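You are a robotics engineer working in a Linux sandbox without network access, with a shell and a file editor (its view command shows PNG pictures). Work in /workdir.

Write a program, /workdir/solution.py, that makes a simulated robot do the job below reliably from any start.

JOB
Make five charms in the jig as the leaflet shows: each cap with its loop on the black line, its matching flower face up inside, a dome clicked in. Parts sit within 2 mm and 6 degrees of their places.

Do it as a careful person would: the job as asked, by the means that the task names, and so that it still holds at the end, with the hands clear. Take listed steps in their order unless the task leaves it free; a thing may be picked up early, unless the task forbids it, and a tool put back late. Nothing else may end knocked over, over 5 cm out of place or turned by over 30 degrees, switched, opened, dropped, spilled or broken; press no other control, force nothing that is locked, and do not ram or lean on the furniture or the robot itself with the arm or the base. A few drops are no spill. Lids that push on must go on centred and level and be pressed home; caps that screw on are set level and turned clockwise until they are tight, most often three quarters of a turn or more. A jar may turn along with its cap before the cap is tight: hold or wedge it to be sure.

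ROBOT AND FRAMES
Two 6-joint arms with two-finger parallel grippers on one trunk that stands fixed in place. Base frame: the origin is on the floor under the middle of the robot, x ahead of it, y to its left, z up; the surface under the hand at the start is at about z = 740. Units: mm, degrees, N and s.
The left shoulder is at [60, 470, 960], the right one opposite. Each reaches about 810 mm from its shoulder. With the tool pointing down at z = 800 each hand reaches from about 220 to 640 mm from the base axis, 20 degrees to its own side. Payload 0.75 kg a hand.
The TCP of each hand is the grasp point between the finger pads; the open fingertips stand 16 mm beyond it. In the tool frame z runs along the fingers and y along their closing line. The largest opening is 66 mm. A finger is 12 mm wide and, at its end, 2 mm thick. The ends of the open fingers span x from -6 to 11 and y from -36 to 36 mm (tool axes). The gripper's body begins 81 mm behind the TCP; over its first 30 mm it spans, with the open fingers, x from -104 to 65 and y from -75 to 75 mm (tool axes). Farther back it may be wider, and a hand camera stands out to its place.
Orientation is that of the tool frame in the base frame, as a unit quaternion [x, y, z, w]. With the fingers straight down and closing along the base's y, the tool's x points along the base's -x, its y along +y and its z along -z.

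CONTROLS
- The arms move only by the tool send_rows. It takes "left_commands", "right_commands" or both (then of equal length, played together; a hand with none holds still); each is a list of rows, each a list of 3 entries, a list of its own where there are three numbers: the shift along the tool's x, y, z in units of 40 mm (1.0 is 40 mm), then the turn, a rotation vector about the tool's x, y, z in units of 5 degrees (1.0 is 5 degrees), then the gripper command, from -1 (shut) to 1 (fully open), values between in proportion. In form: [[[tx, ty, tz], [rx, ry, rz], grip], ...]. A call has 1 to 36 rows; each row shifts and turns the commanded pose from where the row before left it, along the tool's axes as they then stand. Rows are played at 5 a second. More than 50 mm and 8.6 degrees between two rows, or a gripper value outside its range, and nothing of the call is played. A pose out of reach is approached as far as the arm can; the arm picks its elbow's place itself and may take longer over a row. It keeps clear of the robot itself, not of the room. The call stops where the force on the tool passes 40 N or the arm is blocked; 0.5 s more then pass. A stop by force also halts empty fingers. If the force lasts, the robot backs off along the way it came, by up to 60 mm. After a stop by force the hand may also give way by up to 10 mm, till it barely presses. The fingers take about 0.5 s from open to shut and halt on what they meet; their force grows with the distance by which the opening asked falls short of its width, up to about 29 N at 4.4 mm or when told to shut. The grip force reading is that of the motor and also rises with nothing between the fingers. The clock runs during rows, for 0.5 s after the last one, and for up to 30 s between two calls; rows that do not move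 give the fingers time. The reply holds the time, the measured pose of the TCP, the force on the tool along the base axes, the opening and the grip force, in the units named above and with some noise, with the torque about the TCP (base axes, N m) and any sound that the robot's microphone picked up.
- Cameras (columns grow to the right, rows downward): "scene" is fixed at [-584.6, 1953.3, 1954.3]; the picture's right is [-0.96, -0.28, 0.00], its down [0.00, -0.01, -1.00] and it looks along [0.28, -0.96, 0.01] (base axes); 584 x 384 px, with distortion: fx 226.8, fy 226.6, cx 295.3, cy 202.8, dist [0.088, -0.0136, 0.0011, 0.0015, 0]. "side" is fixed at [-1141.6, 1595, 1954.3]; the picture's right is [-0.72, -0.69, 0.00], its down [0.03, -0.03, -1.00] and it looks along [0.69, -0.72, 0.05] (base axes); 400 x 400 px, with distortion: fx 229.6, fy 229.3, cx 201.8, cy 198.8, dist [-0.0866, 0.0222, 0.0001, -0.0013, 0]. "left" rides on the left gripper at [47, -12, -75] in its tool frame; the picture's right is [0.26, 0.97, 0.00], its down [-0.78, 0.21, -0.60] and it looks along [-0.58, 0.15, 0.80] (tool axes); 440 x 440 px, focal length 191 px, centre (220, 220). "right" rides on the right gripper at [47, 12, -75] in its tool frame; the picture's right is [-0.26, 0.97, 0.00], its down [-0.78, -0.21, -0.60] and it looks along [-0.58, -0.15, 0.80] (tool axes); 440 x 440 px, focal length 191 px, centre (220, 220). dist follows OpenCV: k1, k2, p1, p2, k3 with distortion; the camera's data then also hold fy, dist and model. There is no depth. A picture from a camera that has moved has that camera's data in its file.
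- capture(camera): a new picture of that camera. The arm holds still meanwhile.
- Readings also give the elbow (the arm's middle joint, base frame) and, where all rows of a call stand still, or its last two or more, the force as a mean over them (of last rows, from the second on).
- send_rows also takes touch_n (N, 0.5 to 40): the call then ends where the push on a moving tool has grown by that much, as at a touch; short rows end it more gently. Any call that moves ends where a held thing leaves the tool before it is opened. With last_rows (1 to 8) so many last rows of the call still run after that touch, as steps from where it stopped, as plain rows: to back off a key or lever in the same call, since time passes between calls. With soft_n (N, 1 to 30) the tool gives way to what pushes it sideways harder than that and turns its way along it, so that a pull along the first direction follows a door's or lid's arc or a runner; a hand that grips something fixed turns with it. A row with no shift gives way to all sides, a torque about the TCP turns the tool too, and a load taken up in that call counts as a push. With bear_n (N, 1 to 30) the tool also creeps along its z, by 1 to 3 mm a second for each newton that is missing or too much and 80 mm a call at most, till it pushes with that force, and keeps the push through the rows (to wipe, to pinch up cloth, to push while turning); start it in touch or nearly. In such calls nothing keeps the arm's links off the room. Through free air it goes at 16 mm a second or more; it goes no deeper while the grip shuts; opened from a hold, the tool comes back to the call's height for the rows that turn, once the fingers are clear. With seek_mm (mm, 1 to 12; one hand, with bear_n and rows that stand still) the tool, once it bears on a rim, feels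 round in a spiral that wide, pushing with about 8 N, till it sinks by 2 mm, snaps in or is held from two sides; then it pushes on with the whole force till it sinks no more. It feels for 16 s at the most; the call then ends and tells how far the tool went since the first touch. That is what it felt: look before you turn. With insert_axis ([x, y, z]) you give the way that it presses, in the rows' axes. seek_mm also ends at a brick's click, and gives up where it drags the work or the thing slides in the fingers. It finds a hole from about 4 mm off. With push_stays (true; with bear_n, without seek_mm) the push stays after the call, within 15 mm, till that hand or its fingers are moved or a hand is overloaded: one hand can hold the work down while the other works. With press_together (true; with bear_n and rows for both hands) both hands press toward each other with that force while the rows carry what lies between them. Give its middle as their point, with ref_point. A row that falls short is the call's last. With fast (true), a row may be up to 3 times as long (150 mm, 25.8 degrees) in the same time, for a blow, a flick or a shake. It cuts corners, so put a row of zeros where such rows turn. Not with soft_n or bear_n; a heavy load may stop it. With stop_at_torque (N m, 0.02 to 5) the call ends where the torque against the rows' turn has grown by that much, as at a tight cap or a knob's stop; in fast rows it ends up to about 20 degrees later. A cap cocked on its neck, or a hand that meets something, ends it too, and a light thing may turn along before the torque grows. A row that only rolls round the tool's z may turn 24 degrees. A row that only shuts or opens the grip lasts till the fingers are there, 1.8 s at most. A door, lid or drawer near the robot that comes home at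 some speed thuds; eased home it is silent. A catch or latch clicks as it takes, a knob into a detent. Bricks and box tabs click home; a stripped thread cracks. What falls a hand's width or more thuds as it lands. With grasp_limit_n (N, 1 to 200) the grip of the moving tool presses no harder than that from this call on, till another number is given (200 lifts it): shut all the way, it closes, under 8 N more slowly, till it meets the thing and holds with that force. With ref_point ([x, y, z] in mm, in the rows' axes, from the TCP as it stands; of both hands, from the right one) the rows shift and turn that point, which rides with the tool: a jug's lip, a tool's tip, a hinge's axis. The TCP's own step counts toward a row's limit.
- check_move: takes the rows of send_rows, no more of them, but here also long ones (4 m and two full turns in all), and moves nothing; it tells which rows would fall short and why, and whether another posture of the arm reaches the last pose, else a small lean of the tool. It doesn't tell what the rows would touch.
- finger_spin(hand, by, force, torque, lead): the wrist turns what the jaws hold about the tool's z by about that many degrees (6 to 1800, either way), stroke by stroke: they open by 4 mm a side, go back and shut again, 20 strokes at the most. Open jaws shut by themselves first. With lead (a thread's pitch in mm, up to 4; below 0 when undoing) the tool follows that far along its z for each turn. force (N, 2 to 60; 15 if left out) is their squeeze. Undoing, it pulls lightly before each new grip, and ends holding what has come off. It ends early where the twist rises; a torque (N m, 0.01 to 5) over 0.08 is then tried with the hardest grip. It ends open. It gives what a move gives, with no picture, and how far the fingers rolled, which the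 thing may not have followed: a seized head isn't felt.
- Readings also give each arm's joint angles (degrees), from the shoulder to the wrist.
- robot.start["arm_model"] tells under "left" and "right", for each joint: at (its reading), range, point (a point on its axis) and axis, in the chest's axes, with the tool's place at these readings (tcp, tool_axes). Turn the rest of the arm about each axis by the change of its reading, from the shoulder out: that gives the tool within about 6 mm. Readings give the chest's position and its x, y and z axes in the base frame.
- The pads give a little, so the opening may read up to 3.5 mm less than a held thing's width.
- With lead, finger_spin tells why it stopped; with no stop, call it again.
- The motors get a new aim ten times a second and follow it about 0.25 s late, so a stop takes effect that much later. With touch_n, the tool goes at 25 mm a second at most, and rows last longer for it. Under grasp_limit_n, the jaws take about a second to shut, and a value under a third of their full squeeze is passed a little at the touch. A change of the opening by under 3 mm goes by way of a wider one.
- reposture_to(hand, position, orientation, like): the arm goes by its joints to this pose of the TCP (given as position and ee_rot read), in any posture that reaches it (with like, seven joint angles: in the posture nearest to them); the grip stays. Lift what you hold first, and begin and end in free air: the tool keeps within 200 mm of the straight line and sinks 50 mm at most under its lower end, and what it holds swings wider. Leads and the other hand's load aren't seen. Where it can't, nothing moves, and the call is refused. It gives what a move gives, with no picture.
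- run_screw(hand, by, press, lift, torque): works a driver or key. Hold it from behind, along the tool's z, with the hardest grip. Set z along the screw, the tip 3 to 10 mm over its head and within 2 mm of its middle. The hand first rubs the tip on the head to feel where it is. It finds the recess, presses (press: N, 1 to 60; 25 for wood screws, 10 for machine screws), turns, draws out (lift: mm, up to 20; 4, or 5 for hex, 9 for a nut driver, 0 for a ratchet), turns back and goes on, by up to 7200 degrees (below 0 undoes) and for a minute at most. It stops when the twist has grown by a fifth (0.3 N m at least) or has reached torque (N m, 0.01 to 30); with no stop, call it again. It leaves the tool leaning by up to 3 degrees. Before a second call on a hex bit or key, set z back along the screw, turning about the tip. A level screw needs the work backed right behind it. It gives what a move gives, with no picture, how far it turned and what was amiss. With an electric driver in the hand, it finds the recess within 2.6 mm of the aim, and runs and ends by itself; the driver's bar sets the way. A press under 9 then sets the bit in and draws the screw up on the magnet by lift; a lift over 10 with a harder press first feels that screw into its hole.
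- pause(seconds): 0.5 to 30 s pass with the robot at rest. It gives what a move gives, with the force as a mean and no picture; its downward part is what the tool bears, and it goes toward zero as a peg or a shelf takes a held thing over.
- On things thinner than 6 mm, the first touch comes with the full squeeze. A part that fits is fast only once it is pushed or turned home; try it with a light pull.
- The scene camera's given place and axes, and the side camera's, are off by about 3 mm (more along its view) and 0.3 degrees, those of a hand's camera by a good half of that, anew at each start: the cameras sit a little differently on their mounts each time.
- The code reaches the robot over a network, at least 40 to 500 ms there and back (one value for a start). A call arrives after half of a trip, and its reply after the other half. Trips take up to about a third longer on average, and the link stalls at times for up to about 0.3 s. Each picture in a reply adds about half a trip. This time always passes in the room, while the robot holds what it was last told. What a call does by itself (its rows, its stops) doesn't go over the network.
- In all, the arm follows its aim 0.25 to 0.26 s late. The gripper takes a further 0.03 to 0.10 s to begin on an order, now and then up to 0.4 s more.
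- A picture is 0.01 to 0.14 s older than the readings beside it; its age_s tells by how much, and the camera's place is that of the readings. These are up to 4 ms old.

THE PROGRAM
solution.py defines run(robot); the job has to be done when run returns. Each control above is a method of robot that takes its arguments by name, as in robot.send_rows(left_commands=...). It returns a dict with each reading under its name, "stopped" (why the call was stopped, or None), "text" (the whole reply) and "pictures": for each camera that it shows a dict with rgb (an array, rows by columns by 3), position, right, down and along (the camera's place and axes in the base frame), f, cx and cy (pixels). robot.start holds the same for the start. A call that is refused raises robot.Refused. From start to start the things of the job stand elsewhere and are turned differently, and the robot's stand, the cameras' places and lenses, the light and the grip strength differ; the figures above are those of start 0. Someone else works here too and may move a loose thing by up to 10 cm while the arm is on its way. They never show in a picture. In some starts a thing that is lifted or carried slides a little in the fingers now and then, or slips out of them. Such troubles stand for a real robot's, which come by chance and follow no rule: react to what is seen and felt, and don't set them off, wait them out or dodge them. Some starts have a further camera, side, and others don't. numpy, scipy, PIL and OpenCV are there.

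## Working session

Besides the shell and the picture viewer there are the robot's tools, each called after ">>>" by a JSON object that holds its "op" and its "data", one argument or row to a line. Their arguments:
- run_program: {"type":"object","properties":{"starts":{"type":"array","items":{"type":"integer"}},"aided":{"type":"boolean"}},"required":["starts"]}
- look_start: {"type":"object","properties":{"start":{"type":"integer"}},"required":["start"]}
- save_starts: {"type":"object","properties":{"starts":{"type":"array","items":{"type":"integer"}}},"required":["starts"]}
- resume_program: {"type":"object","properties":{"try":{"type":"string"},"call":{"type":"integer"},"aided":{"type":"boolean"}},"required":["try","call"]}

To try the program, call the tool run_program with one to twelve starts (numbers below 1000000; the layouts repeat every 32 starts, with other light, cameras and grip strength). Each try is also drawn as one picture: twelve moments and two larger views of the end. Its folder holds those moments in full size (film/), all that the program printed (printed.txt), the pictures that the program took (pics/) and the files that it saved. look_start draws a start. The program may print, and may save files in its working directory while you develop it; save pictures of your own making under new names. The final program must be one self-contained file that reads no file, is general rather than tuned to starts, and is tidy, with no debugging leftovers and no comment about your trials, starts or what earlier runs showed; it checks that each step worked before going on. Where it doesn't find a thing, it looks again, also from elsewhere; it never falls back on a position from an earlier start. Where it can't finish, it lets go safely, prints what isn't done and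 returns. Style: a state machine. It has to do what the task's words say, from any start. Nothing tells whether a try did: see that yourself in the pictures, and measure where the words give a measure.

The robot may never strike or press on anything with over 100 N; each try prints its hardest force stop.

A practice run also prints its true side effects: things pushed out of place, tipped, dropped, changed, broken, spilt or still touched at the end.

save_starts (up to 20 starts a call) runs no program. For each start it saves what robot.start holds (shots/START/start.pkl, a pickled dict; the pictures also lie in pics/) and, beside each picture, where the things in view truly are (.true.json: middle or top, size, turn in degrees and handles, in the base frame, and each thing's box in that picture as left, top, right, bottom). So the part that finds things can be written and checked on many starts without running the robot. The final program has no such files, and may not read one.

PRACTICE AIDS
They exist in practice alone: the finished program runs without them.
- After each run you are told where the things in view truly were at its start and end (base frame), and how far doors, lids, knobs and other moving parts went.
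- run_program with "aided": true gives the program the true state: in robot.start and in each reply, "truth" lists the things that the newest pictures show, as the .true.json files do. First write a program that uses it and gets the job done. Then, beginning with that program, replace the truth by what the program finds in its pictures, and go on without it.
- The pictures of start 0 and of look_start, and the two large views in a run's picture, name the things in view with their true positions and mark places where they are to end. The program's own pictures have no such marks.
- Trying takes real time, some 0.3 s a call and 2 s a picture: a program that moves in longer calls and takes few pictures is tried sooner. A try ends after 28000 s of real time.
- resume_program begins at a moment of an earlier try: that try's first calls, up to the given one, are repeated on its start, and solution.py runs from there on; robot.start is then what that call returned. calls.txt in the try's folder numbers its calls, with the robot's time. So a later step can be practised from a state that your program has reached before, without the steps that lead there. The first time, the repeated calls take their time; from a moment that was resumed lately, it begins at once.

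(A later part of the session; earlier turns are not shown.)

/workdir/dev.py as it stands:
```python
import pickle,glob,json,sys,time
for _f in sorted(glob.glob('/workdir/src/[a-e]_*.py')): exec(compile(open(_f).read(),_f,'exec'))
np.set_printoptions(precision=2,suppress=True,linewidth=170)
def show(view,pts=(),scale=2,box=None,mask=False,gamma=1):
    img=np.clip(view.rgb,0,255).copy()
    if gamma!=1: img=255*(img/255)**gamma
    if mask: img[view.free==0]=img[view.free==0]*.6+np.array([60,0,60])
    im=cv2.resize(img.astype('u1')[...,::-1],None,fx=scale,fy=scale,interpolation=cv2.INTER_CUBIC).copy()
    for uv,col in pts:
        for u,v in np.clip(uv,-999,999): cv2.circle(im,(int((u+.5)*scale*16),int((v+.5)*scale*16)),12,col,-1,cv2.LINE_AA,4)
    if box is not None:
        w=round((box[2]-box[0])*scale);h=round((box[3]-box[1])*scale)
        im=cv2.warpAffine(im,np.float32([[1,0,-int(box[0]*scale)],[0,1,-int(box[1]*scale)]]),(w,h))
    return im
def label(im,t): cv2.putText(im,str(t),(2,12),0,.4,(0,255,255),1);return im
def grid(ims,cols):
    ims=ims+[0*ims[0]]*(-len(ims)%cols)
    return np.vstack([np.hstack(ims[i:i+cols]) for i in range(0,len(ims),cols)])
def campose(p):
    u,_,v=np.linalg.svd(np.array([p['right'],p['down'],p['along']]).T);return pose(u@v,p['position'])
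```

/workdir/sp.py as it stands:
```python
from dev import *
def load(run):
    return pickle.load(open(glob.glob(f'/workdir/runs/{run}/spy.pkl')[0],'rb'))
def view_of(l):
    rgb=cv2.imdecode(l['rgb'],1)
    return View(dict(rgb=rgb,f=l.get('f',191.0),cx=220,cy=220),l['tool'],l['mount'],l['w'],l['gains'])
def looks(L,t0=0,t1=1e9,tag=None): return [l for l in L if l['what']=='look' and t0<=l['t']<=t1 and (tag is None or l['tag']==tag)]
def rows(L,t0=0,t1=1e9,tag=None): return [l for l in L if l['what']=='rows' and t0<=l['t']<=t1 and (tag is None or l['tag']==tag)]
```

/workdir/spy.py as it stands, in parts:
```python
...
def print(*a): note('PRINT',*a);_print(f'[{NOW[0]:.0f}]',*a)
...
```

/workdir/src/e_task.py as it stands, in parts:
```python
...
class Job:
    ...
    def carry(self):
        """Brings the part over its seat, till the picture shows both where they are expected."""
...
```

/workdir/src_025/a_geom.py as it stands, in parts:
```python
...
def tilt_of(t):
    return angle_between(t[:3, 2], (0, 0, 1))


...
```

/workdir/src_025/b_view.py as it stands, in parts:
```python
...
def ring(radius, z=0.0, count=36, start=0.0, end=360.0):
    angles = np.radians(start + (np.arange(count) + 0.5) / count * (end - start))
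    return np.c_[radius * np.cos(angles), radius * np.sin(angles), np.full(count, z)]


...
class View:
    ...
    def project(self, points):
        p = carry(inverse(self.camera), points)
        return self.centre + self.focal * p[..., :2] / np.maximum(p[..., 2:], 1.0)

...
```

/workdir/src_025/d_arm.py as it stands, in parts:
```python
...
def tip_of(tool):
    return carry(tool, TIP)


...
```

>>> {"op": "run_program", "data": {
  "starts": [280,281,282,283,284,285,286,287,288,291,295,299],
  "aided": true
}}

```text
start 280: the program ran to its end; ended at 1464 s after 747 calls; force stops 0; side effects: none; picture: runs/026_start280/film.png
truly, at the start (base frame, mm): charm jig middle [441.0, -68.0, 758.0], turned 155.0 degrees; red charm cap middle [588.0, 132.0, 760.0], turned -55.0 degrees; red flower disc middle [630.0, -135.0, 758.0], turned 90.0 degrees; yellow charm cap middle [518.0, 114.0, 760.0], turned -110.0 degrees; yellow flower disc middle [630.0, 45.0, 758.0], turned 160.0 degrees; blue charm cap middle [587.0, 198.0, 760.0], turned -140.0 degrees; blue flower disc middle [630.0, -195.0, 758.0], turned -130.0 degrees; green charm cap middle [518.0, 240.0, 760.0], turned -75.0 degrees; green flower disc middle [630.0, -75.0, 758.0], turned -60.0 degrees; purple charm cap middle [517.0, 180.0, 760.0], turned -30.0 degrees; purple flower disc middle [630.0, -15.0, 758.0], turned 10.0 degrees; charms project board middle [590.0, -75.0, 748.0], turned -90.0 degrees
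truly, at the end (base frame, mm): charm jig middle [441.0, -68.0, 758.0], turned 155.0 degrees; red charm cap middle [532.0, -117.0, 773.0], turned 154.0 degrees; red flower disc middle [594.0, -130.0, 750.0], turned 41.0 degrees; yellow charm cap middle [485.0, -95.0, 771.0], turned 153.0 degrees; yellow flower disc middle [630.0, 45.0, 758.0], turned 160.0 degrees; blue charm cap middle [438.0, -73.0, 768.0], turned 154.0 degrees; green charm cap middle [391.0, -51.0, 766.0], turned 155.0 degrees; purple charm cap middle [344.0, -29.0, 763.0], turned 154.0 degrees; glass dome middle [515.0, -389.0, 761.0], turned 90.0 degrees; teal t-shirt middle [610.0, -578.0, 776.0], its own corners (two of the hem, then the upper outer ends) [[605.0, -499.0, 745.0], [613.0, -571.0, 745.0], [511.0, -627.0, 745.0], [686.0, -523.0, 745.0]], the middle of its top edge [586.0, -662.0, 749.0], 20% lying open; shirt basket middle [600.0, -574.0, 765.0], turned -180.0 degrees; charms project board middle [590.0, -75.0, 748.0], turned -90.0 degrees
[182] Red flower: DROP [ 581. -123.  798.].
[286] Red flower: it isn't where it was seen.
[419] Red flower: it isn't to be seen.
[539] Red flower: it isn't to be seen.
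[650] Red flower: it isn't to be seen.
[752] Red flower: it isn't to be seen.
[781] Yellow cap: DROP [515. 107. 775.].
[822] Yellow cap: the left arm was stopped in row 15 (left hand): the held thing left the tool; the commanded pose is now the measured one.
[1021] Yellow flower: it lies out of reach.
[1044] Yellow flower: it lies out of reach.
[1068] Yellow flower: it lies out of reach.
[1090] Yellow flower: it lies out of reach.
[1113] Yellow flower: it lies out of reach.
[1136] Yellow flower: it lies out of reach.
[1336] Green dome: DROP [ 506. -240.  800.].
[1464] Not done: the flower of the red charm; the dome of the red charm; the flower of the yellow charm; the dome of the yellow charm.
sim 1463.6 real 2430 cpu 234 calls 497 looks 250

start 281: the program ran to its end; ended at 947 s after 578 calls; force stops 0; side effects: none; picture: runs/026_start281/film.png
truly, at the start (base frame, mm): charm jig middle [370.0, -109.0, 756.0], turned -100.0 degrees; red charm cap middle [538.0, 182.0, 760.0], turned -55.0 degrees; red flower disc middle [580.0, -85.0, 758.0], turned 90.0 degrees; yellow charm cap middle [468.0, 164.0, 760.0], turned -110.0 degrees; yellow flower disc middle [580.0, 95.0, 758.0], turned 160.0 degrees; blue charm cap middle [537.0, 247.0, 760.0], turned -140.0 degrees; blue flower disc middle [580.0, -145.0, 758.0], turned -130.0 degrees; green flower disc middle [580.0, -25.0, 758.0], turned -60.0 degrees; purple charm cap middle [467.0, 230.0, 760.0], turned -30.0 degrees; purple flower disc middle [580.0, 35.0, 758.0], turned 10.0 degrees; glass dome middle [465.0, -215.0, 761.0], turned 90.0 degrees; charms project board middle [540.0, -25.0, 748.0], turned -90.0 degrees; teal t-shirt middle [559.0, -528.0, 776.0], its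 own corners (two of the hem, then the upper outer ends) [[555.0, -449.0, 745.0], [563.0, -521.0, 745.0], [461.0, -577.0, 745.0], [636.0, -473.0, 745.0]], the middle of its top edge [536.0, -612.0, 749.0], 20% lying open; shirt basket middle [550.0, -525.0, 765.0], turned -180.0 degrees
truly, at the end (base frame, mm): charm jig middle [370.0, -109.0, 756.0], turned -100.0 degrees; red charm cap middle [392.0, -8.0, 768.0], turned -100.0 degrees; red flower disc middle [388.0, -7.0, 767.0], turned 77.0 degrees; yellow charm cap middle [383.0, -59.0, 767.0], turned -101.0 degrees; yellow flower disc middle [380.0, -59.0, 766.0], turned 106.0 degrees; blue charm cap middle [374.0, -110.0, 766.0], turned -100.0 degrees; blue flower disc middle [370.0, -110.0, 765.0], turned -151.0 degrees; green charm cap middle [365.0, -161.0, 765.0], turned -100.0 degrees; purple charm cap middle [356.0, -213.0, 765.0], turned -99.0 degrees; purple flower disc middle [352.0, -213.0, 764.0], turned 136.0 degrees; glass dome middle [388.0, -7.0, 772.0], turned 110.0 degrees; teal t-shirt middle [559.0, -528.0, 776.0], its own corners (two of the hem, then the upper outer ends) [[555.0, -449.0, 745.0], [563.0, -521.0, 745.0], [461.0, -577.0, 745.0], [636.0, -473.0, 745.0]], the middle of its top edge [536.0, -612.0, 749.0], 20% lying open; shirt basket middle [550.0, -525.0, 765.0], turned -180.0 degrees; charms project board middle [540.0, -25.0, 748.0], turned -90.0 degrees
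[119] Red cap: DROP [523. 165. 800.].
[201] Red flower: DROP [494. -45. 793.].
[588] Green flower: DROP [508. -67. 798.].
[698] Yellow dome: DROP [ 457. -247.  798.].
[862] Purple dome: DROP [ 467. -259.  800.].
[946] All five charms are made.
sim 946.5 real 1683 cpu 49 calls 420 looks 158

start 282: the program ran to its end; ended at 1858 s after 919 calls; force stops 0; side effects: none; picture: runs/026_start282/film.png
truly, at the start (base frame, mm): charm jig middle [450.0, -127.0, 759.0], turned -13.0 degrees; red charm cap middle [588.0, 132.0, 760.0], turned -55.0 degrees; red flower disc middle [630.0, -135.0, 758.0], turned 90.0 degrees; yellow charm cap middle [518.0, 114.0, 760.0], turned -110.0 degrees; yellow flower disc middle [630.0, 45.0, 758.0], turned 160.0 degrees; blue charm cap middle [587.0, 197.0, 760.0], turned -140.0 degrees; blue flower disc middle [630.0, -195.0, 758.0], turned -130.0 degrees; green charm cap middle [518.0, 240.0, 760.0], turned -75.0 degrees; green flower disc middle [630.0, -75.0, 758.0], turned -60.0 degrees; purple charm cap middle [517.0, 180.0, 760.0], turned -30.0 degrees; purple flower disc middle [630.0, -15.0, 758.0], turned 10.0 degrees; charms project board middle [590.0, -75.0, 748.0], turned -90.0 degrees; teal t-shirt middle [609.0, -578.0, 776.0], its own corners (two of the hem, then the upper outer ends) [[605.0, -499.0, 745.0], [613.0, -571.0, 745.0], [511.0, -627.0, 745.0], [686.0, -523.0, 745.0]], the middle of its top edge [586.0, -662.0, 749.0], 20% lying open; shirt basket middle [600.0, -575.0, 765.0], turned -180.0 degrees
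truly, at the end (base frame, mm): charm jig middle [450.0, -127.0, 759.0], turned -13.0 degrees; red charm cap middle [349.0, -99.0, 763.0], turned -15.0 degrees; red flower disc middle [348.0, -102.0, 763.0], turned 89.0 degrees; yellow charm cap middle [400.0, -110.0, 766.0], turned -13.0 degrees; yellow flower disc middle [437.0, -80.0, 741.0], turned 171.0 degrees; blue charm cap middle [450.0, -122.0, 769.0], turned -12.0 degrees; blue flower disc middle [450.0, -126.0, 768.0], turned -159.0 degrees; green charm cap middle [501.0, -133.0, 772.0], turned -13.0 degrees; green flower disc middle [501.0, -137.0, 771.0], turned -134.0 degrees; purple charm cap middle [551.0, -145.0, 775.0], turned -12.0 degrees; purple flower disc middle [550.0, -148.0, 774.0], turned -48.0 degrees; glass dome middle [449.0, -125.0, 774.0], turned 92.0 degrees; glass dome middle [500.0, -137.0, 776.0], turned 88.0 degrees; charms project board middle [590.0, -75.0, 748.0], turned -90.0 degrees; teal t-shirt middle [609.0, -578.0, 776.0], its own corners (two of the hem, then the upper outer ends) [[605.0, -499.0, 745.0], [613.0, -571.0, 745.0], [511.0, -627.0, 745.0], [686.0, -523.0, 745.0]], the middle of its top edge [586.0, -662.0, 749.0], 20% lying open; shirt basket middle [600.0, -575.0, 765.0], turned -180.0 degrees
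[204] Red flower: DROP [ 505. -128.  798.].
[285] Red dome: DROP [ 504. -260.  774.].
[462] Blue cap: DROP [545.  86. 801.].
[788] Yellow flower: DROP [440. -91. 796.].
[953] Yellow flower: it isn't to be seen.
[1073] Yellow flower: it isn't to be seen.
[1224] Yellow flower: it isn't to be seen.
[1356] Yellow flower: it isn't to be seen.
[1485] Yellow flower: it isn't to be seen.
[1705] Green dome: DROP [ 529. -209.  798.].
[1771] Green cap: its loop is 5 degrees off the line.
[1858] Not done: the flower of the yellow charm; the dome of the yellow charm.
sim 1858.1 real 3166 cpu 361 calls 638 looks 281

start 283: the program ran to its end; ended at 2969 s after 1479 calls; force stops 0; side effects: none; picture: runs/026_start283/film.png
truly, at the start (base frame, mm): charm jig middle [418.0, -115.0, 756.0], turned -98.0 degrees; red charm cap middle [588.0, 132.0, 760.0], turned -55.0 degrees; red flower disc middle [630.0, -135.0, 758.0], turned 90.0 degrees; yellow charm cap middle [518.0, 114.0, 760.0], turned -110.0 degrees; yellow flower disc middle [630.0, 45.0, 758.0], turned 160.0 degrees; blue charm cap middle [587.0, 197.0, 760.0], turned -140.0 degrees; blue flower disc middle [630.0, -195.0, 758.0], turned -130.0 degrees; green charm cap middle [518.0, 240.0, 760.0], turned -75.0 degrees; green flower disc middle [630.0, -75.0, 758.0], turned -60.0 degrees; purple charm cap middle [517.0, 180.0, 760.0], turned -30.0 degrees; purple flower disc middle [630.0, -15.0, 758.0], turned 10.0 degrees; glass dome middle [515.0, -327.0, 761.0], turned 90.0 degrees; teal t-shirt middle [609.0, -578.0, 776.0], its own corners (two of the hem, then the upper outer ends) [[605.0, -499.0, 745.0], [613.0, -571.0, 745.0], [511.0, -627.0, 745.0], [686.0, -523.0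, 745.0]], the middle of its top edge [586.0, -662.0, 749.0], 20% lying open; shirt basket middle [600.0, -575.0, 765.0], turned -180.0 degrees; charms project board middle [590.0, -75.0, 748.0], turned -90.0 degrees
truly, at the end (base frame, mm): charm jig middle [417.0, -115.0, 756.0], turned -98.0 degrees; red charm cap middle [436.0, -12.0, 766.0], turned -98.0 degrees; red flower disc middle [432.0, -12.0, 765.0], turned 139.0 degrees; yellow charm cap middle [428.0, -64.0, 766.0], turned -95.0 degrees; yellow flower disc middle [426.0, -64.0, 765.0], turned -138.0 degrees; blue charm cap middle [421.0, -115.0, 766.0], turned -97.0 degrees; blue flower disc middle [417.0, -115.0, 765.0], turned -146.0 degrees; green charm cap middle [413.0, -167.0, 766.0], turned -102.0 degrees; green flower disc middle [410.0, -167.0, 765.0], turned 61.0 degrees; purple charm cap middle [406.0, -218.0, 766.0], turned -97.0 degrees; purple flower disc middle [403.0, -217.0, 765.0], turned 123.0 degrees; glass dome middle [424.0, -64.0, 770.0], turned 97.0 degrees; glass dome middle [507.0, -362.0, 753.0], turned -60.0 degrees; glass dome middle [432.0, -12.0, 770.0], turned 112.0 degrees; glass dome middle [409.0, -167.0, 770.0], turned 83.0 degrees; charms project board middle [590.0, -75.0, 748.0], turned -90.0 degrees
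[130] Red cap: DROP [581. 116. 783.].
[293] Yellow cap: the left arm was stopped in row 10 (left hand): the held thing left the tool; the commanded pose is now the measured one.
[730] Yellow flower: DROP [542. -13. 796.].
[791] Yellow flower: the right arm was stopped in row 5 (right hand): the held thing left the tool; the commanded pose is now the measured one.
[851] Blue flower: DROP [ 435. -121.  801.].
[856] Blue flower: it lies on the cap's rim.
[1045] Blue dome: DROP [ 472. -225.  799.].
[1116] Blue cap: its loop is 4 degrees off the line.
[1169] Green dome: DROP [ 512. -383.  790.].
[1534] Purple dome: it isn't to be seen.
[1812] Purple dome: it isn't to be seen.
[2081] Purple dome: it isn't to be seen.
[2362] Purple dome: it isn't to be seen.
[2630] Purple dome: it isn't to be seen.
[2892] Purple dome: it isn't to be seen.
[2905] Red cap: its loop is 5 degrees off the line.
[2969] Not done: the dome of the purple charm.
sim 2969.2 real 4066 cpu 227 calls 923 looks 556

start 284: the program ran to its end; ended at 1248 s after 647 calls; force stops 0; side effects: none; picture: runs/026_start284/film.png
truly, at the start (base frame, mm): charm jig middle [409.0, -14.0, 759.0], turned 125.0 degrees; red charm cap middle [538.0, 182.0, 760.0], turned -55.0 degrees; red flower disc middle [580.0, -85.0, 758.0], turned 90.0 degrees; yellow charm cap middle [468.0, 164.0, 760.0], turned -110.0 degrees; yellow flower disc middle [580.0, 95.0, 758.0], turned 160.0 degrees; blue charm cap middle [537.0, 247.0, 760.0], turned -140.0 degrees; blue flower disc middle [580.0, -145.0, 758.0], turned -130.0 degrees; green charm cap middle [468.0, 290.0, 760.0], turned -75.0 degrees; purple charm cap middle [467.0, 230.0, 760.0], turned -30.0 degrees; purple flower disc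 middle [580.0, 35.0, 758.0], turned 10.0 degrees; charms project board middle [540.0, -25.0, 748.0], turned -90.0 degrees
truly, at the end (base frame, mm): charm jig middle [408.0, -14.0, 759.0], turned 124.0 degrees; red charm cap middle [461.0, -103.0, 773.0], turned 124.0 degrees; red flower disc middle [464.0, -101.0, 773.0], turned 76.0 degrees; yellow charm cap middle [432.0, -60.0, 771.0], turned 124.0 degrees; yellow flower disc middle [434.0, -58.0, 771.0], turned 135.0 degrees; blue charm cap middle [403.0, -17.0, 769.0], turned 124.0 degrees; blue flower disc middle [406.0, -15.0, 768.0], turned -115.0 degrees; green charm cap middle [373.0, 26.0, 766.0], turned 124.0 degrees; green flower disc middle [376.0, 28.0, 766.0], turned -43.0 degrees; purple charm cap middle [344.0, 69.0, 764.0], turned 124.0 degrees; purple flower disc middle [347.0, 71.0, 764.0], turned -104.0 degrees; glass dome middle [434.0, -58.0, 776.0], turned 95.0 degrees; glass dome middle [405.0, -15.0, 774.0], turned 110.0 degrees; glass dome middle [346.0, 71.0, 769.0], turned -173.0 degrees; glass dome middle [464.0, -101.0, 778.0], turned 99.0 degrees; glass dome middle [376.0, 28.0, 771.0], turned 125.0 degrees
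[235] Red dome: DROP [ 538. -211.  780.].
[333] Yellow cap: the left arm was stopped in row 7 (left hand): the held thing left the tool; the commanded pose is now the measured one.
[539] Purple cap: DROP [456. 222. 784.].
[659] Blue flower: DROP [ 582. -131.  775.].
[696] Blue flower: the fingers don't get round it.
[788] Green flower: DROP [433.  24. 805.].
[968] Blue dome: DROP [ 473. -252.  786.].
[1052] Blue dome: it hasn't clicked.
[1248] All five charms are made.
sim 1247.9 real 2158 cpu 56 calls 474 looks 173

start 285: the program ran to its end; ended at 1080 s after 611 calls; force stops 0; side effects: none; picture: runs/026_start285/film.png
truly, at the start (base frame, mm): charm jig middle [483.0, -25.0, 760.0], turned -90.0 degrees; red charm cap middle [538.0, 182.0, 760.0], turned -55.0 degrees; red flower disc middle [580.0, -85.0, 758.0], turned 90.0 degrees; yellow charm cap middle [468.0, 164.0, 760.0], turned -110.0 degrees; yellow flower disc middle [580.0, 95.0, 758.0], turned 160.0 degrees; blue charm cap middle [537.0, 248.0, 760.0], turned -140.0 degrees; blue flower disc middle [580.0, -145.0, 758.0], turned -130.0 degrees; green flower disc middle [580.0, -25.0, 758.0], turned -60.0 degrees; purple charm cap middle [467.0, 230.0, 760.0], turned -30.0 degrees; purple flower disc middle [580.0, 35.0, 758.0], turned 10.0 degrees; charms project board middle [540.0, -25.0, 748.0], turned -90.0 degrees
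truly, at the end (base frame, mm): charm jig middle [483.0, -25.0, 760.0], turned -90.0 degrees; red charm cap middle [488.0, 79.0, 770.0], turned -90.0 degrees; red flower disc middle [485.0, 80.0, 769.0], turned 91.0 degrees; yellow charm cap middle [488.0, 27.0, 770.0], turned -90.0 degrees; yellow flower disc middle [485.0, 27.0, 769.0], turned 119.0 degrees; blue charm cap middle [488.0, -25.0, 770.0], turned -91.0 degrees; blue flower disc middle [485.0, -25.0, 769.0], turned -65.0 degrees; green charm cap middle [489.0, -77.0, 770.0], turned -88.0 degrees; green flower disc middle [485.0, -77.0, 769.0], turned -24.0 degrees; purple charm cap middle [488.0, -129.0, 770.0], turned -90.0 degrees; purple flower disc middle [485.0, -129.0, 769.0], turned 71.0 degrees; glass dome middle [484.0, 79.0, 775.0], turned 71.0 degrees; glass dome middle [485.0, -25.0, 775.0], turned 145.0 degrees; glass dome middle [485.0, -129.0, 775.0], turned 90.0 degrees; glass dome middle [484.0, 27.0, 775.0], turned 31.0 degrees; glass dome middle [485.0, -77.0, 775.0], turned 93.0 degrees
[183] Red dome: DROP [ 485. -165.  799.].
[383] Green cap: DROP [481. 194. 796.].
[567] Yellow flower: DROP [545.  65. 795.].
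[671] Blue flower: DROP [ 586. -127.  783.].
[885] Blue dome: DROP [ 480. -265.  788.].
[1080] All five charms are made.
sim 1080.2 real 1841 cpu 48 calls 455 looks 156

start 286: the program ran to its end; ended at 1587 s after 816 calls; force stops 0; side effects: none; picture: runs/026_start286/film.png
truly, at the start (base frame, mm): charm jig middle [473.0, -17.0, 760.0], turned 103.0 degrees; red charm cap middle [538.0, 182.0, 760.0], turned -55.0 degrees; red flower disc middle [580.0, -85.0, 758.0], turned 90.0 degrees; yellow charm cap middle [468.0, 164.0, 760.0], turned -110.0 degrees; yellow flower disc middle [580.0, 95.0, 758.0], turned 160.0 degrees; blue charm cap middle [537.0, 247.0, 760.0], turned -140.0 degrees; blue flower disc middle [580.0, -145.0, 758.0], turned -130.0 degrees; green flower disc middle [580.0, -25.0, 758.0], turned -60.0 degrees; purple charm cap middle [467.0, 230.0, 760.0], turned -30.0 degrees; purple flower disc middle [580.0, 35.0, 758.0], turned 10.0 degrees; glass dome middle [465.0, -215.0, 761.0], turned 90.0 degrees; charms project board middle [540.0, -25.0, 748.0], turned -90.0 degrees
truly, at the end (base frame, mm): charm jig middle [473.0, -16.0, 760.0], turned 103.0 degrees; red charm cap middle [490.0, -119.0, 770.0], turned 104.0 degrees; red flower disc middle [493.0, -118.0, 769.0], turned 130.0 degrees; yellow charm cap middle [480.0, -68.0, 770.0], turned 103.0 degrees; yellow flower disc middle [482.0, -67.0, 769.0], turned 157.0 degrees; blue charm cap middle [467.0, -18.0, 770.0], turned 103.0 degrees; blue flower disc middle [471.0, -17.0, 769.0], turned -129.0 degrees; green charm cap middle [456.0, 33.0, 770.0], turned 103.0 degrees; green flower disc middle [459.0, 33.0, 769.0], turned -32.0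 degrees; purple charm cap middle [445.0, 84.0, 770.0], turned 103.0 degrees; purple flower disc middle [448.0, 85.0, 769.0], turned 1.0 degrees; glass dome middle [493.0, -118.0, 775.0], turned 88.0 degrees; glass dome middle [483.0, -68.0, 775.0], turned 86.0 degrees; glass dome middle [459.0, 34.0, 775.0], turned 11.0 degrees; glass dome middle [471.0, -17.0, 775.0], turned 60.0 degrees; teal t-shirt middle [559.0, -528.0, 776.0], its own corners (two of the hem, then the upper outer ends) [[555.0, -449.0, 745.0], [563.0, -521.0, 745.0], [461.0, -577.0, 745.0], [636.0, -473.0, 745.0]], the middle of its top edge [536.0, -612.0, 749.0], 20% lying open
[280] Yellow cap: the left arm was stopped in row 19 (left hand): the held thing left the tool; the commanded pose is now the measured one.
[381] Blue cap: DROP [538. 236. 780.].
[649] Blue flower: DROP [470. -22. 797.].
[724] Purple flower: DROP [509.  57. 801.].
[817] Yellow dome: DROP [ 509. -160.  796.].
[914] Blue dome: DROP [ 531. -289.  786.].
[1007] Blue cap: its loop is 4 degrees off the line.
[1106] Purple dome: it isn't where it was seen.
[1130] Purple dome: it lies out of reach.
[1341] Purple dome: the fingers missed it.
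[1394] Purple dome: the fingers missed it.
[1446] Purple dome: the fingers missed it.
[1492] Purple dome: the fingers missed it.
[1512] Yellow cap: it isn't in its pocket.
[1587] Not done: the dome of the purple charm.
sim 1587.2 real 2696 cpu 84 calls 582 looks 234

start 287: the program ran to its end; ended at 1363 s after 783 calls; force stops 0; side effects: none; picture: runs/026_start287/film.png
truly, at the start (base frame, mm): charm jig middle [429.0, -91.0, 757.0], turned 66.0 degrees; red charm cap middle [588.0, 132.0, 760.0], turned -55.0 degrees; red flower disc middle [630.0, -135.0, 758.0], turned 90.0 degrees; yellow charm cap middle [518.0, 114.0, 760.0], turned -110.0 degrees; yellow flower disc middle [630.0, 45.0, 758.0], turned 160.0 degrees; blue charm cap middle [587.0, 197.0, 760.0], turned -140.0 degrees; blue flower disc middle [630.0, -195.0, 758.0], turned -130.0 degrees; green charm cap middle [518.0, 240.0, 760.0], turned -75.0 degrees; purple charm cap middle [517.0, 180.0, 760.0], turned -30.0 degrees; purple flower disc middle [630.0, -15.0, 758.0], turned 10.0 degrees; charms project board middle [590.0, -75.0, 748.0], turned -90.0 degrees
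truly, at the end (base frame, mm): charm jig middle [429.0, -91.0, 757.0], turned 66.0 degrees; red charm cap middle [381.0, -184.0, 764.0], turned 68.0 degrees; red flower disc middle [384.0, -185.0, 763.0], turned -141.0 degrees; yellow charm cap middle [402.0, -137.0, 765.0], turned 67.0 degrees; blue charm cap middle [423.0, -89.0, 767.0], turned 68.0 degrees; blue flower disc middle [426.0, -90.0, 766.0], turned -59.0 degrees; green charm cap middle [444.0, -41.0, 768.0], turned 66.0 degrees; green flower disc middle [448.0, -42.0, 768.0], turned -20.0 degrees; purple charm cap middle [465.0, 6.0, 770.0], turned 67.0 degrees; purple flower disc middle [468.0, 4.0, 769.0], turned -35.0 degrees; charms project board middle [590.0, -75.0, 748.0], turned -90.0 degrees; teal t-shirt middle [609.0, -578.0, 776.0], its own corners (two of the hem, then the upper outer ends) [[605.0, -499.0, 745.0], [613.0, -571.0, 745.0], [511.0, -627.0, 745.0], [686.0, -523.0, 745.0]], the middle of its top edge [586.0, -662.0, 749.0], 20% lying open; shirt basket middle [600.0, -575.0, 765.0], turned -180.0 degrees
[357] Blue cap: DROP [556. 161. 802.].
[584] Purple cap: the pictures of its place don't agree.
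[611] Purple cap: the pictures of its place don't agree.
[638] Purple cap: the pictures of its place don't agree.
[751] Green flower: the fingers missed it.
[799] Green flower: DROP [547. -57. 797.].
[886] Purple flower: DROP [543.   3. 798.].
[1027] Blue dome: DROP [ 505. -320.  780.].
[1155] Green cap: its loop is 7 degrees off the line.
[1174] Green cap: the right arm was stopped in row 1 (right hand): the held thing left the tool; the commanded pose is now the measured one.
[1183] Green cap: its loop is 11 degrees off the line.
[1237] Purple dome: DROP [ 509. -370.  799.].
[1363] All five charms are made.
sim 1362.6 real 2292 cpu 58 calls 565 looks 218

start 288: the program ran to its end; ended at 2155 s after 1103 calls; force stops 0; side effects: none; picture: runs/026_start288/film.png
truly, at the start (base frame, mm): charm jig middle [405.0, 74.0, 759.0], turned 180.0 degrees; red charm cap middle [538.0, 182.0, 760.0], turned -55.0 degrees; red flower disc middle [580.0, -85.0, 758.0], turned 90.0 degrees; yellow charm cap middle [468.0, 164.0, 760.0], turned -110.0 degrees; yellow flower disc middle [580.0, 95.0, 758.0], turned 160.0 degrees; blue charm cap middle [537.0, 247.0, 760.0], turned -140.0 degrees; blue flower disc middle [580.0, -145.0, 758.0], turned -130.0 degrees; green flower disc middle [580.0, -25.0, 758.0], turned -60.0 degrees; purple charm cap middle [467.0, 230.0, 760.0], turned -30.0 degrees; purple flower disc middle [580.0, 35.0, 758.0], turned 10.0 degrees; glass dome middle [465.0, -277.0, 761.0], turned 90.0 degrees; charms project board middle [540.0, -25.0, 748.0], turned -90.0 degrees
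truly, at the end (base frame, mm): charm jig middle [406.0, 74.0, 759.0], turned -179.0 degrees; red charm cap middle [509.0, 69.0, 775.0], turned -180.0 degrees; red flower disc middle [508.0, 73.0, 775.0], turned 94.0 degrees; yellow charm cap middle [457.0, 70.0, 772.0], turned -179.0 degrees; yellow flower disc middle [456.0, 73.0, 772.0], turned -172.0 degrees; blue charm cap middle [404.0, 69.0, 769.0], turned -179.0 degrees; blue flower disc middle [404.0, 72.0, 769.0], turned 178.0 degrees; green charm cap middle [353.0, 68.0, 766.0], turned -179.0 degrees; green flower disc middle [353.0, 72.0, 766.0], turned -14.0 degrees; purple charm cap middle [301.0, 67.0, 763.0], turned -179.0 degrees; glass dome middle [474.0, -178.0, 753.0], turned -118.0 degrees; glass dome middle [456.0, 73.0, 777.0], turned 149.0 degrees; glass dome middle [404.0, 72.0, 774.0], turned -105.0 degrees; glass dome middle [507.0, -189.0, 753.0], turned -15.0 degrees; glass dome middle [508.0, 73.0, 780.0], turned 116.0 degrees; teal t-shirt middle [559.0, -528.0, 776.0], its own corners (two of the hem, then the upper outer ends) [[555.0, -449.0, 745.0], [563.0, -521.0, 745.0], [461.0, -577.0, 745.0], [636.0, -473.0, 745.0]], the middle of its top edge [536.0, -612.0, 749.0], 20% lying open
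[264] Red cap: its loop is 8 degrees off the line.
[345] Blue cap: DROP [535. 240. 779.].
[540] Blue flower: DROP [ 575. -129.  775.].
[672] Purple flower: DROP [582.  38. 769.].
[759] Yellow dome: DROP [ 474. -196.  778.].
[798] Yellow dome: the fingers don't get round it.
[973] Green dome: DROP [ 535. -215.  780.].
[1040] Green dome: it isn't where it was seen.
[1517] Green dome: it isn't to be seen.
[1626] Green dome: it isn't where it was seen.
[1756] Green dome: it isn't where it was seen.
[2032] Green dome: the fingers missed it.
[2061] Purple dome: it lies out of reach.
[2065] Purple dome: it lies out of reach.
[2067] Purple dome: it lies out of reach.
[2070] Purple dome: it lies out of reach.
[2072] Purple dome: it lies out of reach.
[2075] Purple dome: it lies out of reach.
[2097] Yellow cap: its loop is 7 degrees off the line.
[2104] Yellow cap: it isn't where it was seen.
[2118] Yellow cap: its loop is 6 degrees off the line.
[2155] Not done: the dome of the green charm; the dome of the purple charm.
sim 2154.6 real 3318 cpu 176 calls 715 looks 388

start 291: the program ran to its end; ended at 2156 s after 1170 calls; force stops 0; side effects: none; picture: runs/026_start291/film.png
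truly, at the start (base frame, mm): charm jig middle [404.0, -129.0, 759.0], turned 50.0 degrees; red charm cap middle [538.0, 82.0, 760.0], turned -55.0 degrees; yellow charm cap middle [468.0, 64.0, 760.0], turned -110.0 degrees; yellow flower disc middle [580.0, -5.0, 758.0], turned 160.0 degrees; blue charm cap middle [537.0, 147.0, 760.0], turned -140.0 degrees; green charm cap middle [468.0, 190.0, 760.0], turned -75.0 degrees; green flower disc middle [580.0, -125.0, 758.0], turned -60.0 degrees; purple charm cap middle [467.0, 130.0, 760.0], turned -30.0 degrees; purple flower disc middle [580.0, -65.0, 758.0], turned 10.0 degrees; glass dome middle [465.0, -315.0, 761.0], turned 90.0 degrees; glass dome middle [465.0, -377.0, 761.0], turned 90.0 degrees; glass dome middle [465.0, -439.0, 761.0], turned 90.0 degrees; charms project board middle [540.0, -125.0, 748.0], turned -90.0 degrees; teal t-shirt middle [559.0, -628.0, 776.0], its own corners (two of the hem, then the upper outer ends) [[555.0, -549.0, 745.0], [563.0, -621.0, 745.0], [461.0, -677.0, 745.0], [636.0, -573.0, 745.0]], the middle of its top edge [536.0, -712.0, 749.0], 20% lying open; shirt basket middle [550.0, -625.0, 765.0], turned -180.0 degrees
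truly, at the end (base frame, mm): charm jig middle [404.0, -129.0, 759.0], turned 50.0 degrees; charms project board middle [540.0, -125.0, 748.0], turned -90.0 degrees; teal t-shirt middle [559.0, -628.0, 776.0], its own corners (two of the hem, then the upper outer ends) [[555.0, -549.0, 745.0], [563.0, -621.0, 745.0], [461.0, -677.0, 745.0], [636.0, -573.0, 745.0]], the middle of its top edge [536.0, -712.0, 749.0], 20% lying open; shirt basket middle [550.0, -625.0, 765.0], turned -180.0 degrees
[177] Red flower: DROP [ 409. -199.  801.].
[332] Yellow cap: the right arm was stopped in row 17 (right hand): the held thing left the tool; the commanded pose is now the measured one.
[614] Purple cap: DROP [463.  90. 800.].
[767] Blue flower: DROP [ 428. -142.  802.].
[947] Blue dome: DROP [ 432. -168.  800.].
[988] Blue dome: the right arm was stopped in row 1 (right hand): the held thing left the tool; the commanded pose is now the measured one.
[1116] Green cap: its loop is 25 degrees off the line.
[1152] Purple dome: it isn't where it was seen.
[1174] Purple dome: it lies out of reach.
[1182] Purple dome: it isn't where it was seen.
[1622] Purple dome: the fingers missed it.
[1779] Purple dome: the fingers missed it.
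[1960] Purple dome: the fingers missed it.
[1977] Yellow cap: it isn't in its pocket.
[2156] Not done: the dome of the purple charm.
sim 2156.2 real 3571 cpu 204 calls 780 looks 390

start 295: the program ran to its end; ended at 1095 s after 636 calls; force stops 0; side effects: none; picture: runs/026_start295/film.png
truly, at the start (base frame, mm): charm jig middle [446.0, 35.0, 759.0], turned -175.0 degrees; red charm cap middle [588.0, 182.0, 760.0], turned -55.0 degrees; red flower disc middle [630.0, -85.0, 758.0], turned 90.0 degrees; yellow charm cap middle [518.0, 164.0, 760.0], turned -110.0 degrees; yellow flower disc middle [630.0, 95.0, 758.0], turned 160.0 degrees; blue charm cap middle [587.0, 247.0, 760.0], turned -140.0 degrees; blue flower disc middle [630.0, -145.0, 758.0], turned -130.0 degrees; green charm cap middle [518.0, 290.0, 760.0], turned -75.0 degrees; purple charm cap middle [517.0, 230.0, 760.0], turned -30.0 degrees; purple flower disc middle [630.0, 35.0, 758.0], turned 10.0 degrees; charms project board middle [590.0, -25.0, 748.0], turned -90.0 degrees
truly, at the end (base frame, mm): charm jig middle [446.0, 35.0, 759.0], turned -175.0 degrees; red charm cap middle [549.0, 38.0, 774.0], turned -175.0 degrees; red flower disc middle [548.0, 42.0, 774.0], turned 95.0 degrees; yellow charm cap middle [497.0, 34.0, 772.0], turned -175.0 degrees; green charm cap middle [394.0, 26.0, 766.0], turned -173.0 degrees; green flower disc middle [393.0, 29.0, 765.0], turned 8.0 degrees; purple charm cap middle [342.0, 21.0, 763.0], turned -175.0 degrees; purple flower disc middle [342.0, 24.0, 762.0], turned -20.0 degrees; glass dome middle [548.0, 42.0, 779.0], turned 63.0 degrees; glass dome middle [393.0, 29.0, 770.0], turned 124.0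 degrees; glass dome middle [341.0, 25.0, 768.0], turned -20.0 degrees; teal t-shirt middle [609.0, -528.0, 776.0], its own corners (two of the hem, then the upper outer ends) [[605.0, -449.0, 745.0], [613.0, -521.0, 745.0], [511.0, -577.0, 745.0], [686.0, -473.0, 745.0]], the middle of its top edge [586.0, -612.0, 749.0], 20% lying open; shirt basket middle [600.0, -525.0, 765.0], turned -180.0 degrees
[124] Red cap: DROP [583. 166. 774.].
[309] Red dome: DROP [ 516. -203.  777.].
[576] Yellow flower: DROP [593.  78. 793.].
[593] Yellow flower: it lies out of reach.
[596] Yellow flower: it lies out of reach.
[599] Yellow flower: it lies out of reach.
[601] Yellow flower: it lies out of reach.
[604] Yellow flower: it lies out of reach.
[720] Purple flower: DROP [414.  23. 797.].
[924] Purple dome: DROP [ 573. -288.  776.].
[961] Purple dome: the fingers missed it.
[1038] Purple cap: its loop is 6 degrees off the line.
[1095] Not done: the flower of the yellow charm; the dome of the yellow charm.
sim 1094.7 real 1921 cpu 58 calls 462 looks 174

start 299: the program ran to its end; ended at 1273 s after 739 calls; force stops 0; side effects: none; picture: runs/026_start299/film.png
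truly, at the start (base frame, mm): charm jig middle [483.0, -75.0, 760.0], turned -90.0 degrees; red charm cap middle [538.0, 132.0, 760.0], turned -55.0 degrees; red flower disc middle [580.0, -135.0, 758.0], turned 90.0 degrees; yellow charm cap middle [468.0, 114.0, 760.0], turned -110.0 degrees; yellow flower disc middle [580.0, 45.0, 758.0], turned 160.0 degrees; blue charm cap middle [537.0, 197.0, 760.0], turned -140.0 degrees; blue flower disc middle [580.0, -195.0, 758.0], turned -130.0 degrees; green charm cap middle [468.0, 240.0, 760.0], turned -75.0 degrees; purple charm cap middle [467.0, 180.0, 760.0], turned -30.0 degrees; purple flower disc middle [580.0, -15.0, 758.0], turned 10.0 degrees; glass dome middle [465.0, -327.0, 761.0], turned 90.0 degrees; glass dome middle [465.0, -389.0, 761.0], turned 90.0 degrees; glass dome middle [535.0, -280.0, 761.0], turned 90.0 degrees; charms project board middle [540.0, -75.0, 748.0], turned -90.0 degrees; teal t-shirt middle [559.0, -578.0, 776.0], its own corners (two of the hem, then the upper outer ends) [[555.0, -499.0, 745.0], [563.0, -571.0, 745.0], [461.0, -627.0, 745.0], [636.0, -523.0, 745.0]], the middle of its top edge [536.0, -662.0, 749.0], 20% lying open; shirt basket middle [550.0, -575.0, 765.0], turned -180.0 degrees
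truly, at the end (base frame, mm): charm jig middle [484.0, -74.0, 760.0], turned -90.0 degrees; red charm cap middle [489.0, 31.0, 770.0], turned -91.0 degrees; red flower disc middle [486.0, 31.0, 769.0], turned 121.0 degrees; yellow charm cap middle [489.0, -22.0, 770.0], turned -92.0 degrees; yellow flower disc middle [485.0, -22.0, 769.0], turned 145.0 degrees; blue charm cap middle [490.0, -73.0, 770.0], turned -90.0 degrees; blue flower disc middle [487.0, -73.0, 769.0], turned 156.0 degrees; green charm cap middle [489.0, -126.0, 770.0], turned -89.0 degrees; green flower disc middle [486.0, -125.0, 769.0], turned -54.0 degrees; purple charm cap middle [490.0, -178.0, 770.0], turned -89.0 degrees; purple flower disc middle [486.0, -179.0, 769.0], turned 83.0 degrees; glass dome middle [486.0, 31.0, 775.0], turned -13.0 degrees; glass dome middle [488.0, -73.0, 774.0], turned -177.0 degrees; glass dome middle [486.0, -22.0, 775.0], turned 49.0 degrees; glass dome middle [486.0, -126.0, 775.0], turned 90.0 degrees; teal t-shirt middle [559.0, -578.0, 776.0], its own corners (two of the hem, then the upper outer ends) [[555.0, -499.0, 745.0], [563.0, -571.0, 745.0], [461.0, -627.0, 745.0], [636.0, -523.0, 745.0]], the middle of its top edge [536.0, -662.0, 749.0], 20% lying open
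[315] Blue cap: DROP [526. 191. 784.].
[568] Blue flower: DROP [ 565. -179.  780.].
[658] Green flower: DROP [ 494. -115.  798.].
[778] Yellow dome: DROP [ 528. -270.  785.].
[879] Blue dome: DROP [ 466. -250.  796.].
[972] Blue dome: it hasn't clicked.
[1026] Blue dome: it hasn't clicked.
[1068] Blue dome: it hasn't clicked.
[1111] Blue dome: it hasn't clicked.
[1156] Blue dome: it hasn't clicked.
[1272] Not done: the dome of the blue charm.
sim 1272.5 real 2109 cpu 48 calls 575 looks 164
```

```bash
cd /workdir && cat > t_y.py <<'EOF'
from sp import *
# parts at hand (looks) and truth in a time window
r,t0,t1,name=sys.argv[1],float(sys.argv[2]),float(sys.argv[3]),sys.argv[4]
L=load(r);ims=[];seen=None
for l in L:
    if not t0<=l['t']<=t1: continue
    if l['what']=='note' and 'settle' not in l['text']: print(f"{l['t']:.0f} #",l['text'][:110])
    if l['what']=='look':
        x=[(x[1],x[3]) for x in l['truth'] or [] if name in x[0] and (x[1][2]<760 or name!='dome')]
        v=view_of(l);p=l['part']
        print(f"{l['t']:.0f} {l['side'][0]} {l['tag']} tip",tip_of(l['tool']).round(),'part',None if p is None else (p[:3,3].round(),round(tilt_of(p)),l['footing']),x if x!=seen else '"');seen=x
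        at=np.array(eval(sys.argv[5]),float) if len(sys.argv)>5 else np.array(x[0][0])-(0,0,3) if x else None
        if at is not None:
            c=v.project(at)
            if 0<c.min() and c.max()<440: ims.append(label(show(v,[] if p is None else [(v.project(carry(p,ring(12.7,0,16))),(0,255,0))],2,(c[0]-60,c[1]-60,c[0]+60,c[1]+60)),round(l['t'])))
if ims: cv2.imwrite('v/a.png',grid(ims[:12],6))
EOF
python3 t_y.py 026_start280 182 300 "red flower"; python3 t_y.py 026_start280 995 1050 "yellow flower" "(0,0,0)"|head -20;  python3 t_y.py 026_start295 570 597 "yellow flower"; cp v/a.png v/b.png; python3 t_y.py 026_start280 182 300 "red flower" >/dev/null
```

```text
185 # > search red flower
186 r search tip [ 558. -138.  820.] part (array([ 631., -136.,  755.]), 0, -8.0) [([594.0, -130.0, 750.0], 180)]
190 r search tip [598. -97. 816.] part (array([ 631., -136.,  755.]), 0, -8.0) "
193 r search tip [515. -94. 822.] part (array([ 631., -136.,  755.]), 0, -8.0) "
196 r search tip [ 526. -174.  826.] part (array([ 631., -136.,  755.]), 0, -8.0) "
200 r search tip [ 600. -185.  818.] part (array([ 631., -136.,  755.]), 0, -8.0) "
204 r search tip [ 604. -336.  866.] part (array([ 631., -136.,  755.]), 0, -8.0) "
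210 r search tip [ 587. -237.  857.] part (array([ 631., -136.,  755.]), 0, -8.0) "
215 r search tip [ 581. -139.  852.] part (array([ 631., -136.,  755.]), 0, -8.0) "
219 r search tip [578. -42. 850.] part (array([ 631., -136.,  755.]), 0, -8.0) "
230 l search tip [579. 140. 849.] part (array([ 631., -136.,  755.]), 0, -8.0) "
234 l search tip [591. 239. 856.] part (array([ 631., -136.,  755.]), 0, -8.0) "
237 l search tip [602. 337. 864.] part (array([ 631., -136.,  755.]), 0, -8.0) "
245 r search tip [ 481. -329.  869.] part (array([ 631., -136.,  755.]), 0, -8.0) []
250 r search tip [ 481. -220.  867.] part (array([ 631., -136.,  755.]), 0, -8.0) [([594.0, -130.0, 750.0], 180)]
257 r search tip [ 470. -118.  865.] part (array([ 631., -136.,  755.]), 0, -8.0) "
263 r search tip [449. -34. 856.] part (array([ 631., -136.,  755.]), 0, -8.0) "
263 # > examine red flower
268 r examine tip [ 544. -110.  822.] part (array([562., -96., 772.]), 40, 0.0) "
272 r examine tip [ 529. -137.  821.] part (array([562., -96., 772.]), 40, 0.0) "
277 r examine tip [577. -89. 819.] part (array([562., -96., 772.]), 40, 0.0) "
281 r examine tip [ 513. -115.  821.] part (array([562., -96., 772.]), 40, 0.0) "
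281 # > approach red flower
286 r approach tip [563. -90. 810.] part (array([562., -96., 772.]), 40, 0.0) "
286 # PRINT Red flower: it isn't where it was seen.
286 # > recover red flower
290 # > search red flower
292 r search tip [ 540. -113.  819.] part (array([562., -96., 772.]), 40, 0.0) "
296 r search tip [581. -72. 818.] part (array([562., -96., 772.]), 40, 0.0) "
299 r search tip [497. -68. 820.] part (array([562., -96., 772.]), 40, 0.0) "
996 # > check_cap purple cap
996 l check_cap tip [346. -23. 784.] part (array([518., 176., 755.]), 0, -8.0) [([630.0, 45.0, 758.0], 0)]
996 #    seated [ 0.35 -0.11 -0.03 -0.03 -0.01  0.71]
996 # > choose purple cap
996 # > search yellow flower
996 # > examine yellow flower
1006 r examine tip [ 685. -233.  793.] part (array([ 778., -197.,  745.]), 49, -4.047974359408552) []
1011 r examine tip [ 632. -252.  795.] part (array([ 778., -197.,  745.]), 49, -4.047974359408552) [([630.0, 45.0, 758.0], 0)]
1016 r examine tip [ 687. -230.  796.] part (array([ 778., -197.,  745.]), 49, -4.047974359408552) []
1021 r examine tip [ 583. -280.  795.] part (array([ 778., -197.,  745.]), 49, -4.047974359408552) "
1021 # > approach yellow flower
1021 # PRINT Yellow flower: it lies out of reach.
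1021 # > recover yellow flower
1024 # > search yellow flower
1024 # > examine yellow flower
1029 r examine tip [ 693. -237.  793.] part (array([ 780., -204.,  751.]), 34, -2.838070721618971) "
1034 r examine tip [ 606. -264.  796.] part (array([ 780., -204.,  751.]), 34, -2.838070721618971) [([630.0, 45.0, 758.0], 0)]
1039 r examine tip [ 694. -238.  797.] part (array([ 780., -204.,  751.]), 34, -2.838070721618971) []
1044 r examine tip [ 609. -273.  797.] part (array([ 780., -204.,  751.]), 34, -2.838070721618971) "
1044 # > approach yellow flower
576 # PRINT Yellow flower: DROP [593.  78. 793.].
576 # > recover yellow flower
578 # > search yellow flower
580 l search tip [563. 100. 809.] part (array([627.,  94., 749.]), 0, -8.0) [([609.0, 90.0, 750.0], 180)]
583 l search tip [607. 145. 808.] part (array([627.,  94., 749.]), 0, -8.0) "
586 l search tip [532. 137. 818.] part (array([627.,  94., 749.]), 0, -8.0) "
590 l search tip [520.  55. 809.] part (array([627.,  94., 749.]), 0, -8.0) "
593 l search tip [599.  64. 809.] part (array([627.,  94., 749.]), 0, -8.0) "
593 # > approach yellow flower
593 # PRINT Yellow flower: it lies out of reach.
593 # > recover yellow flower
596 # > search yellow flower
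596 # > approach yellow flower
596 # PRINT Yellow flower: it lies out of reach.
596 # > recover yellow flower
```

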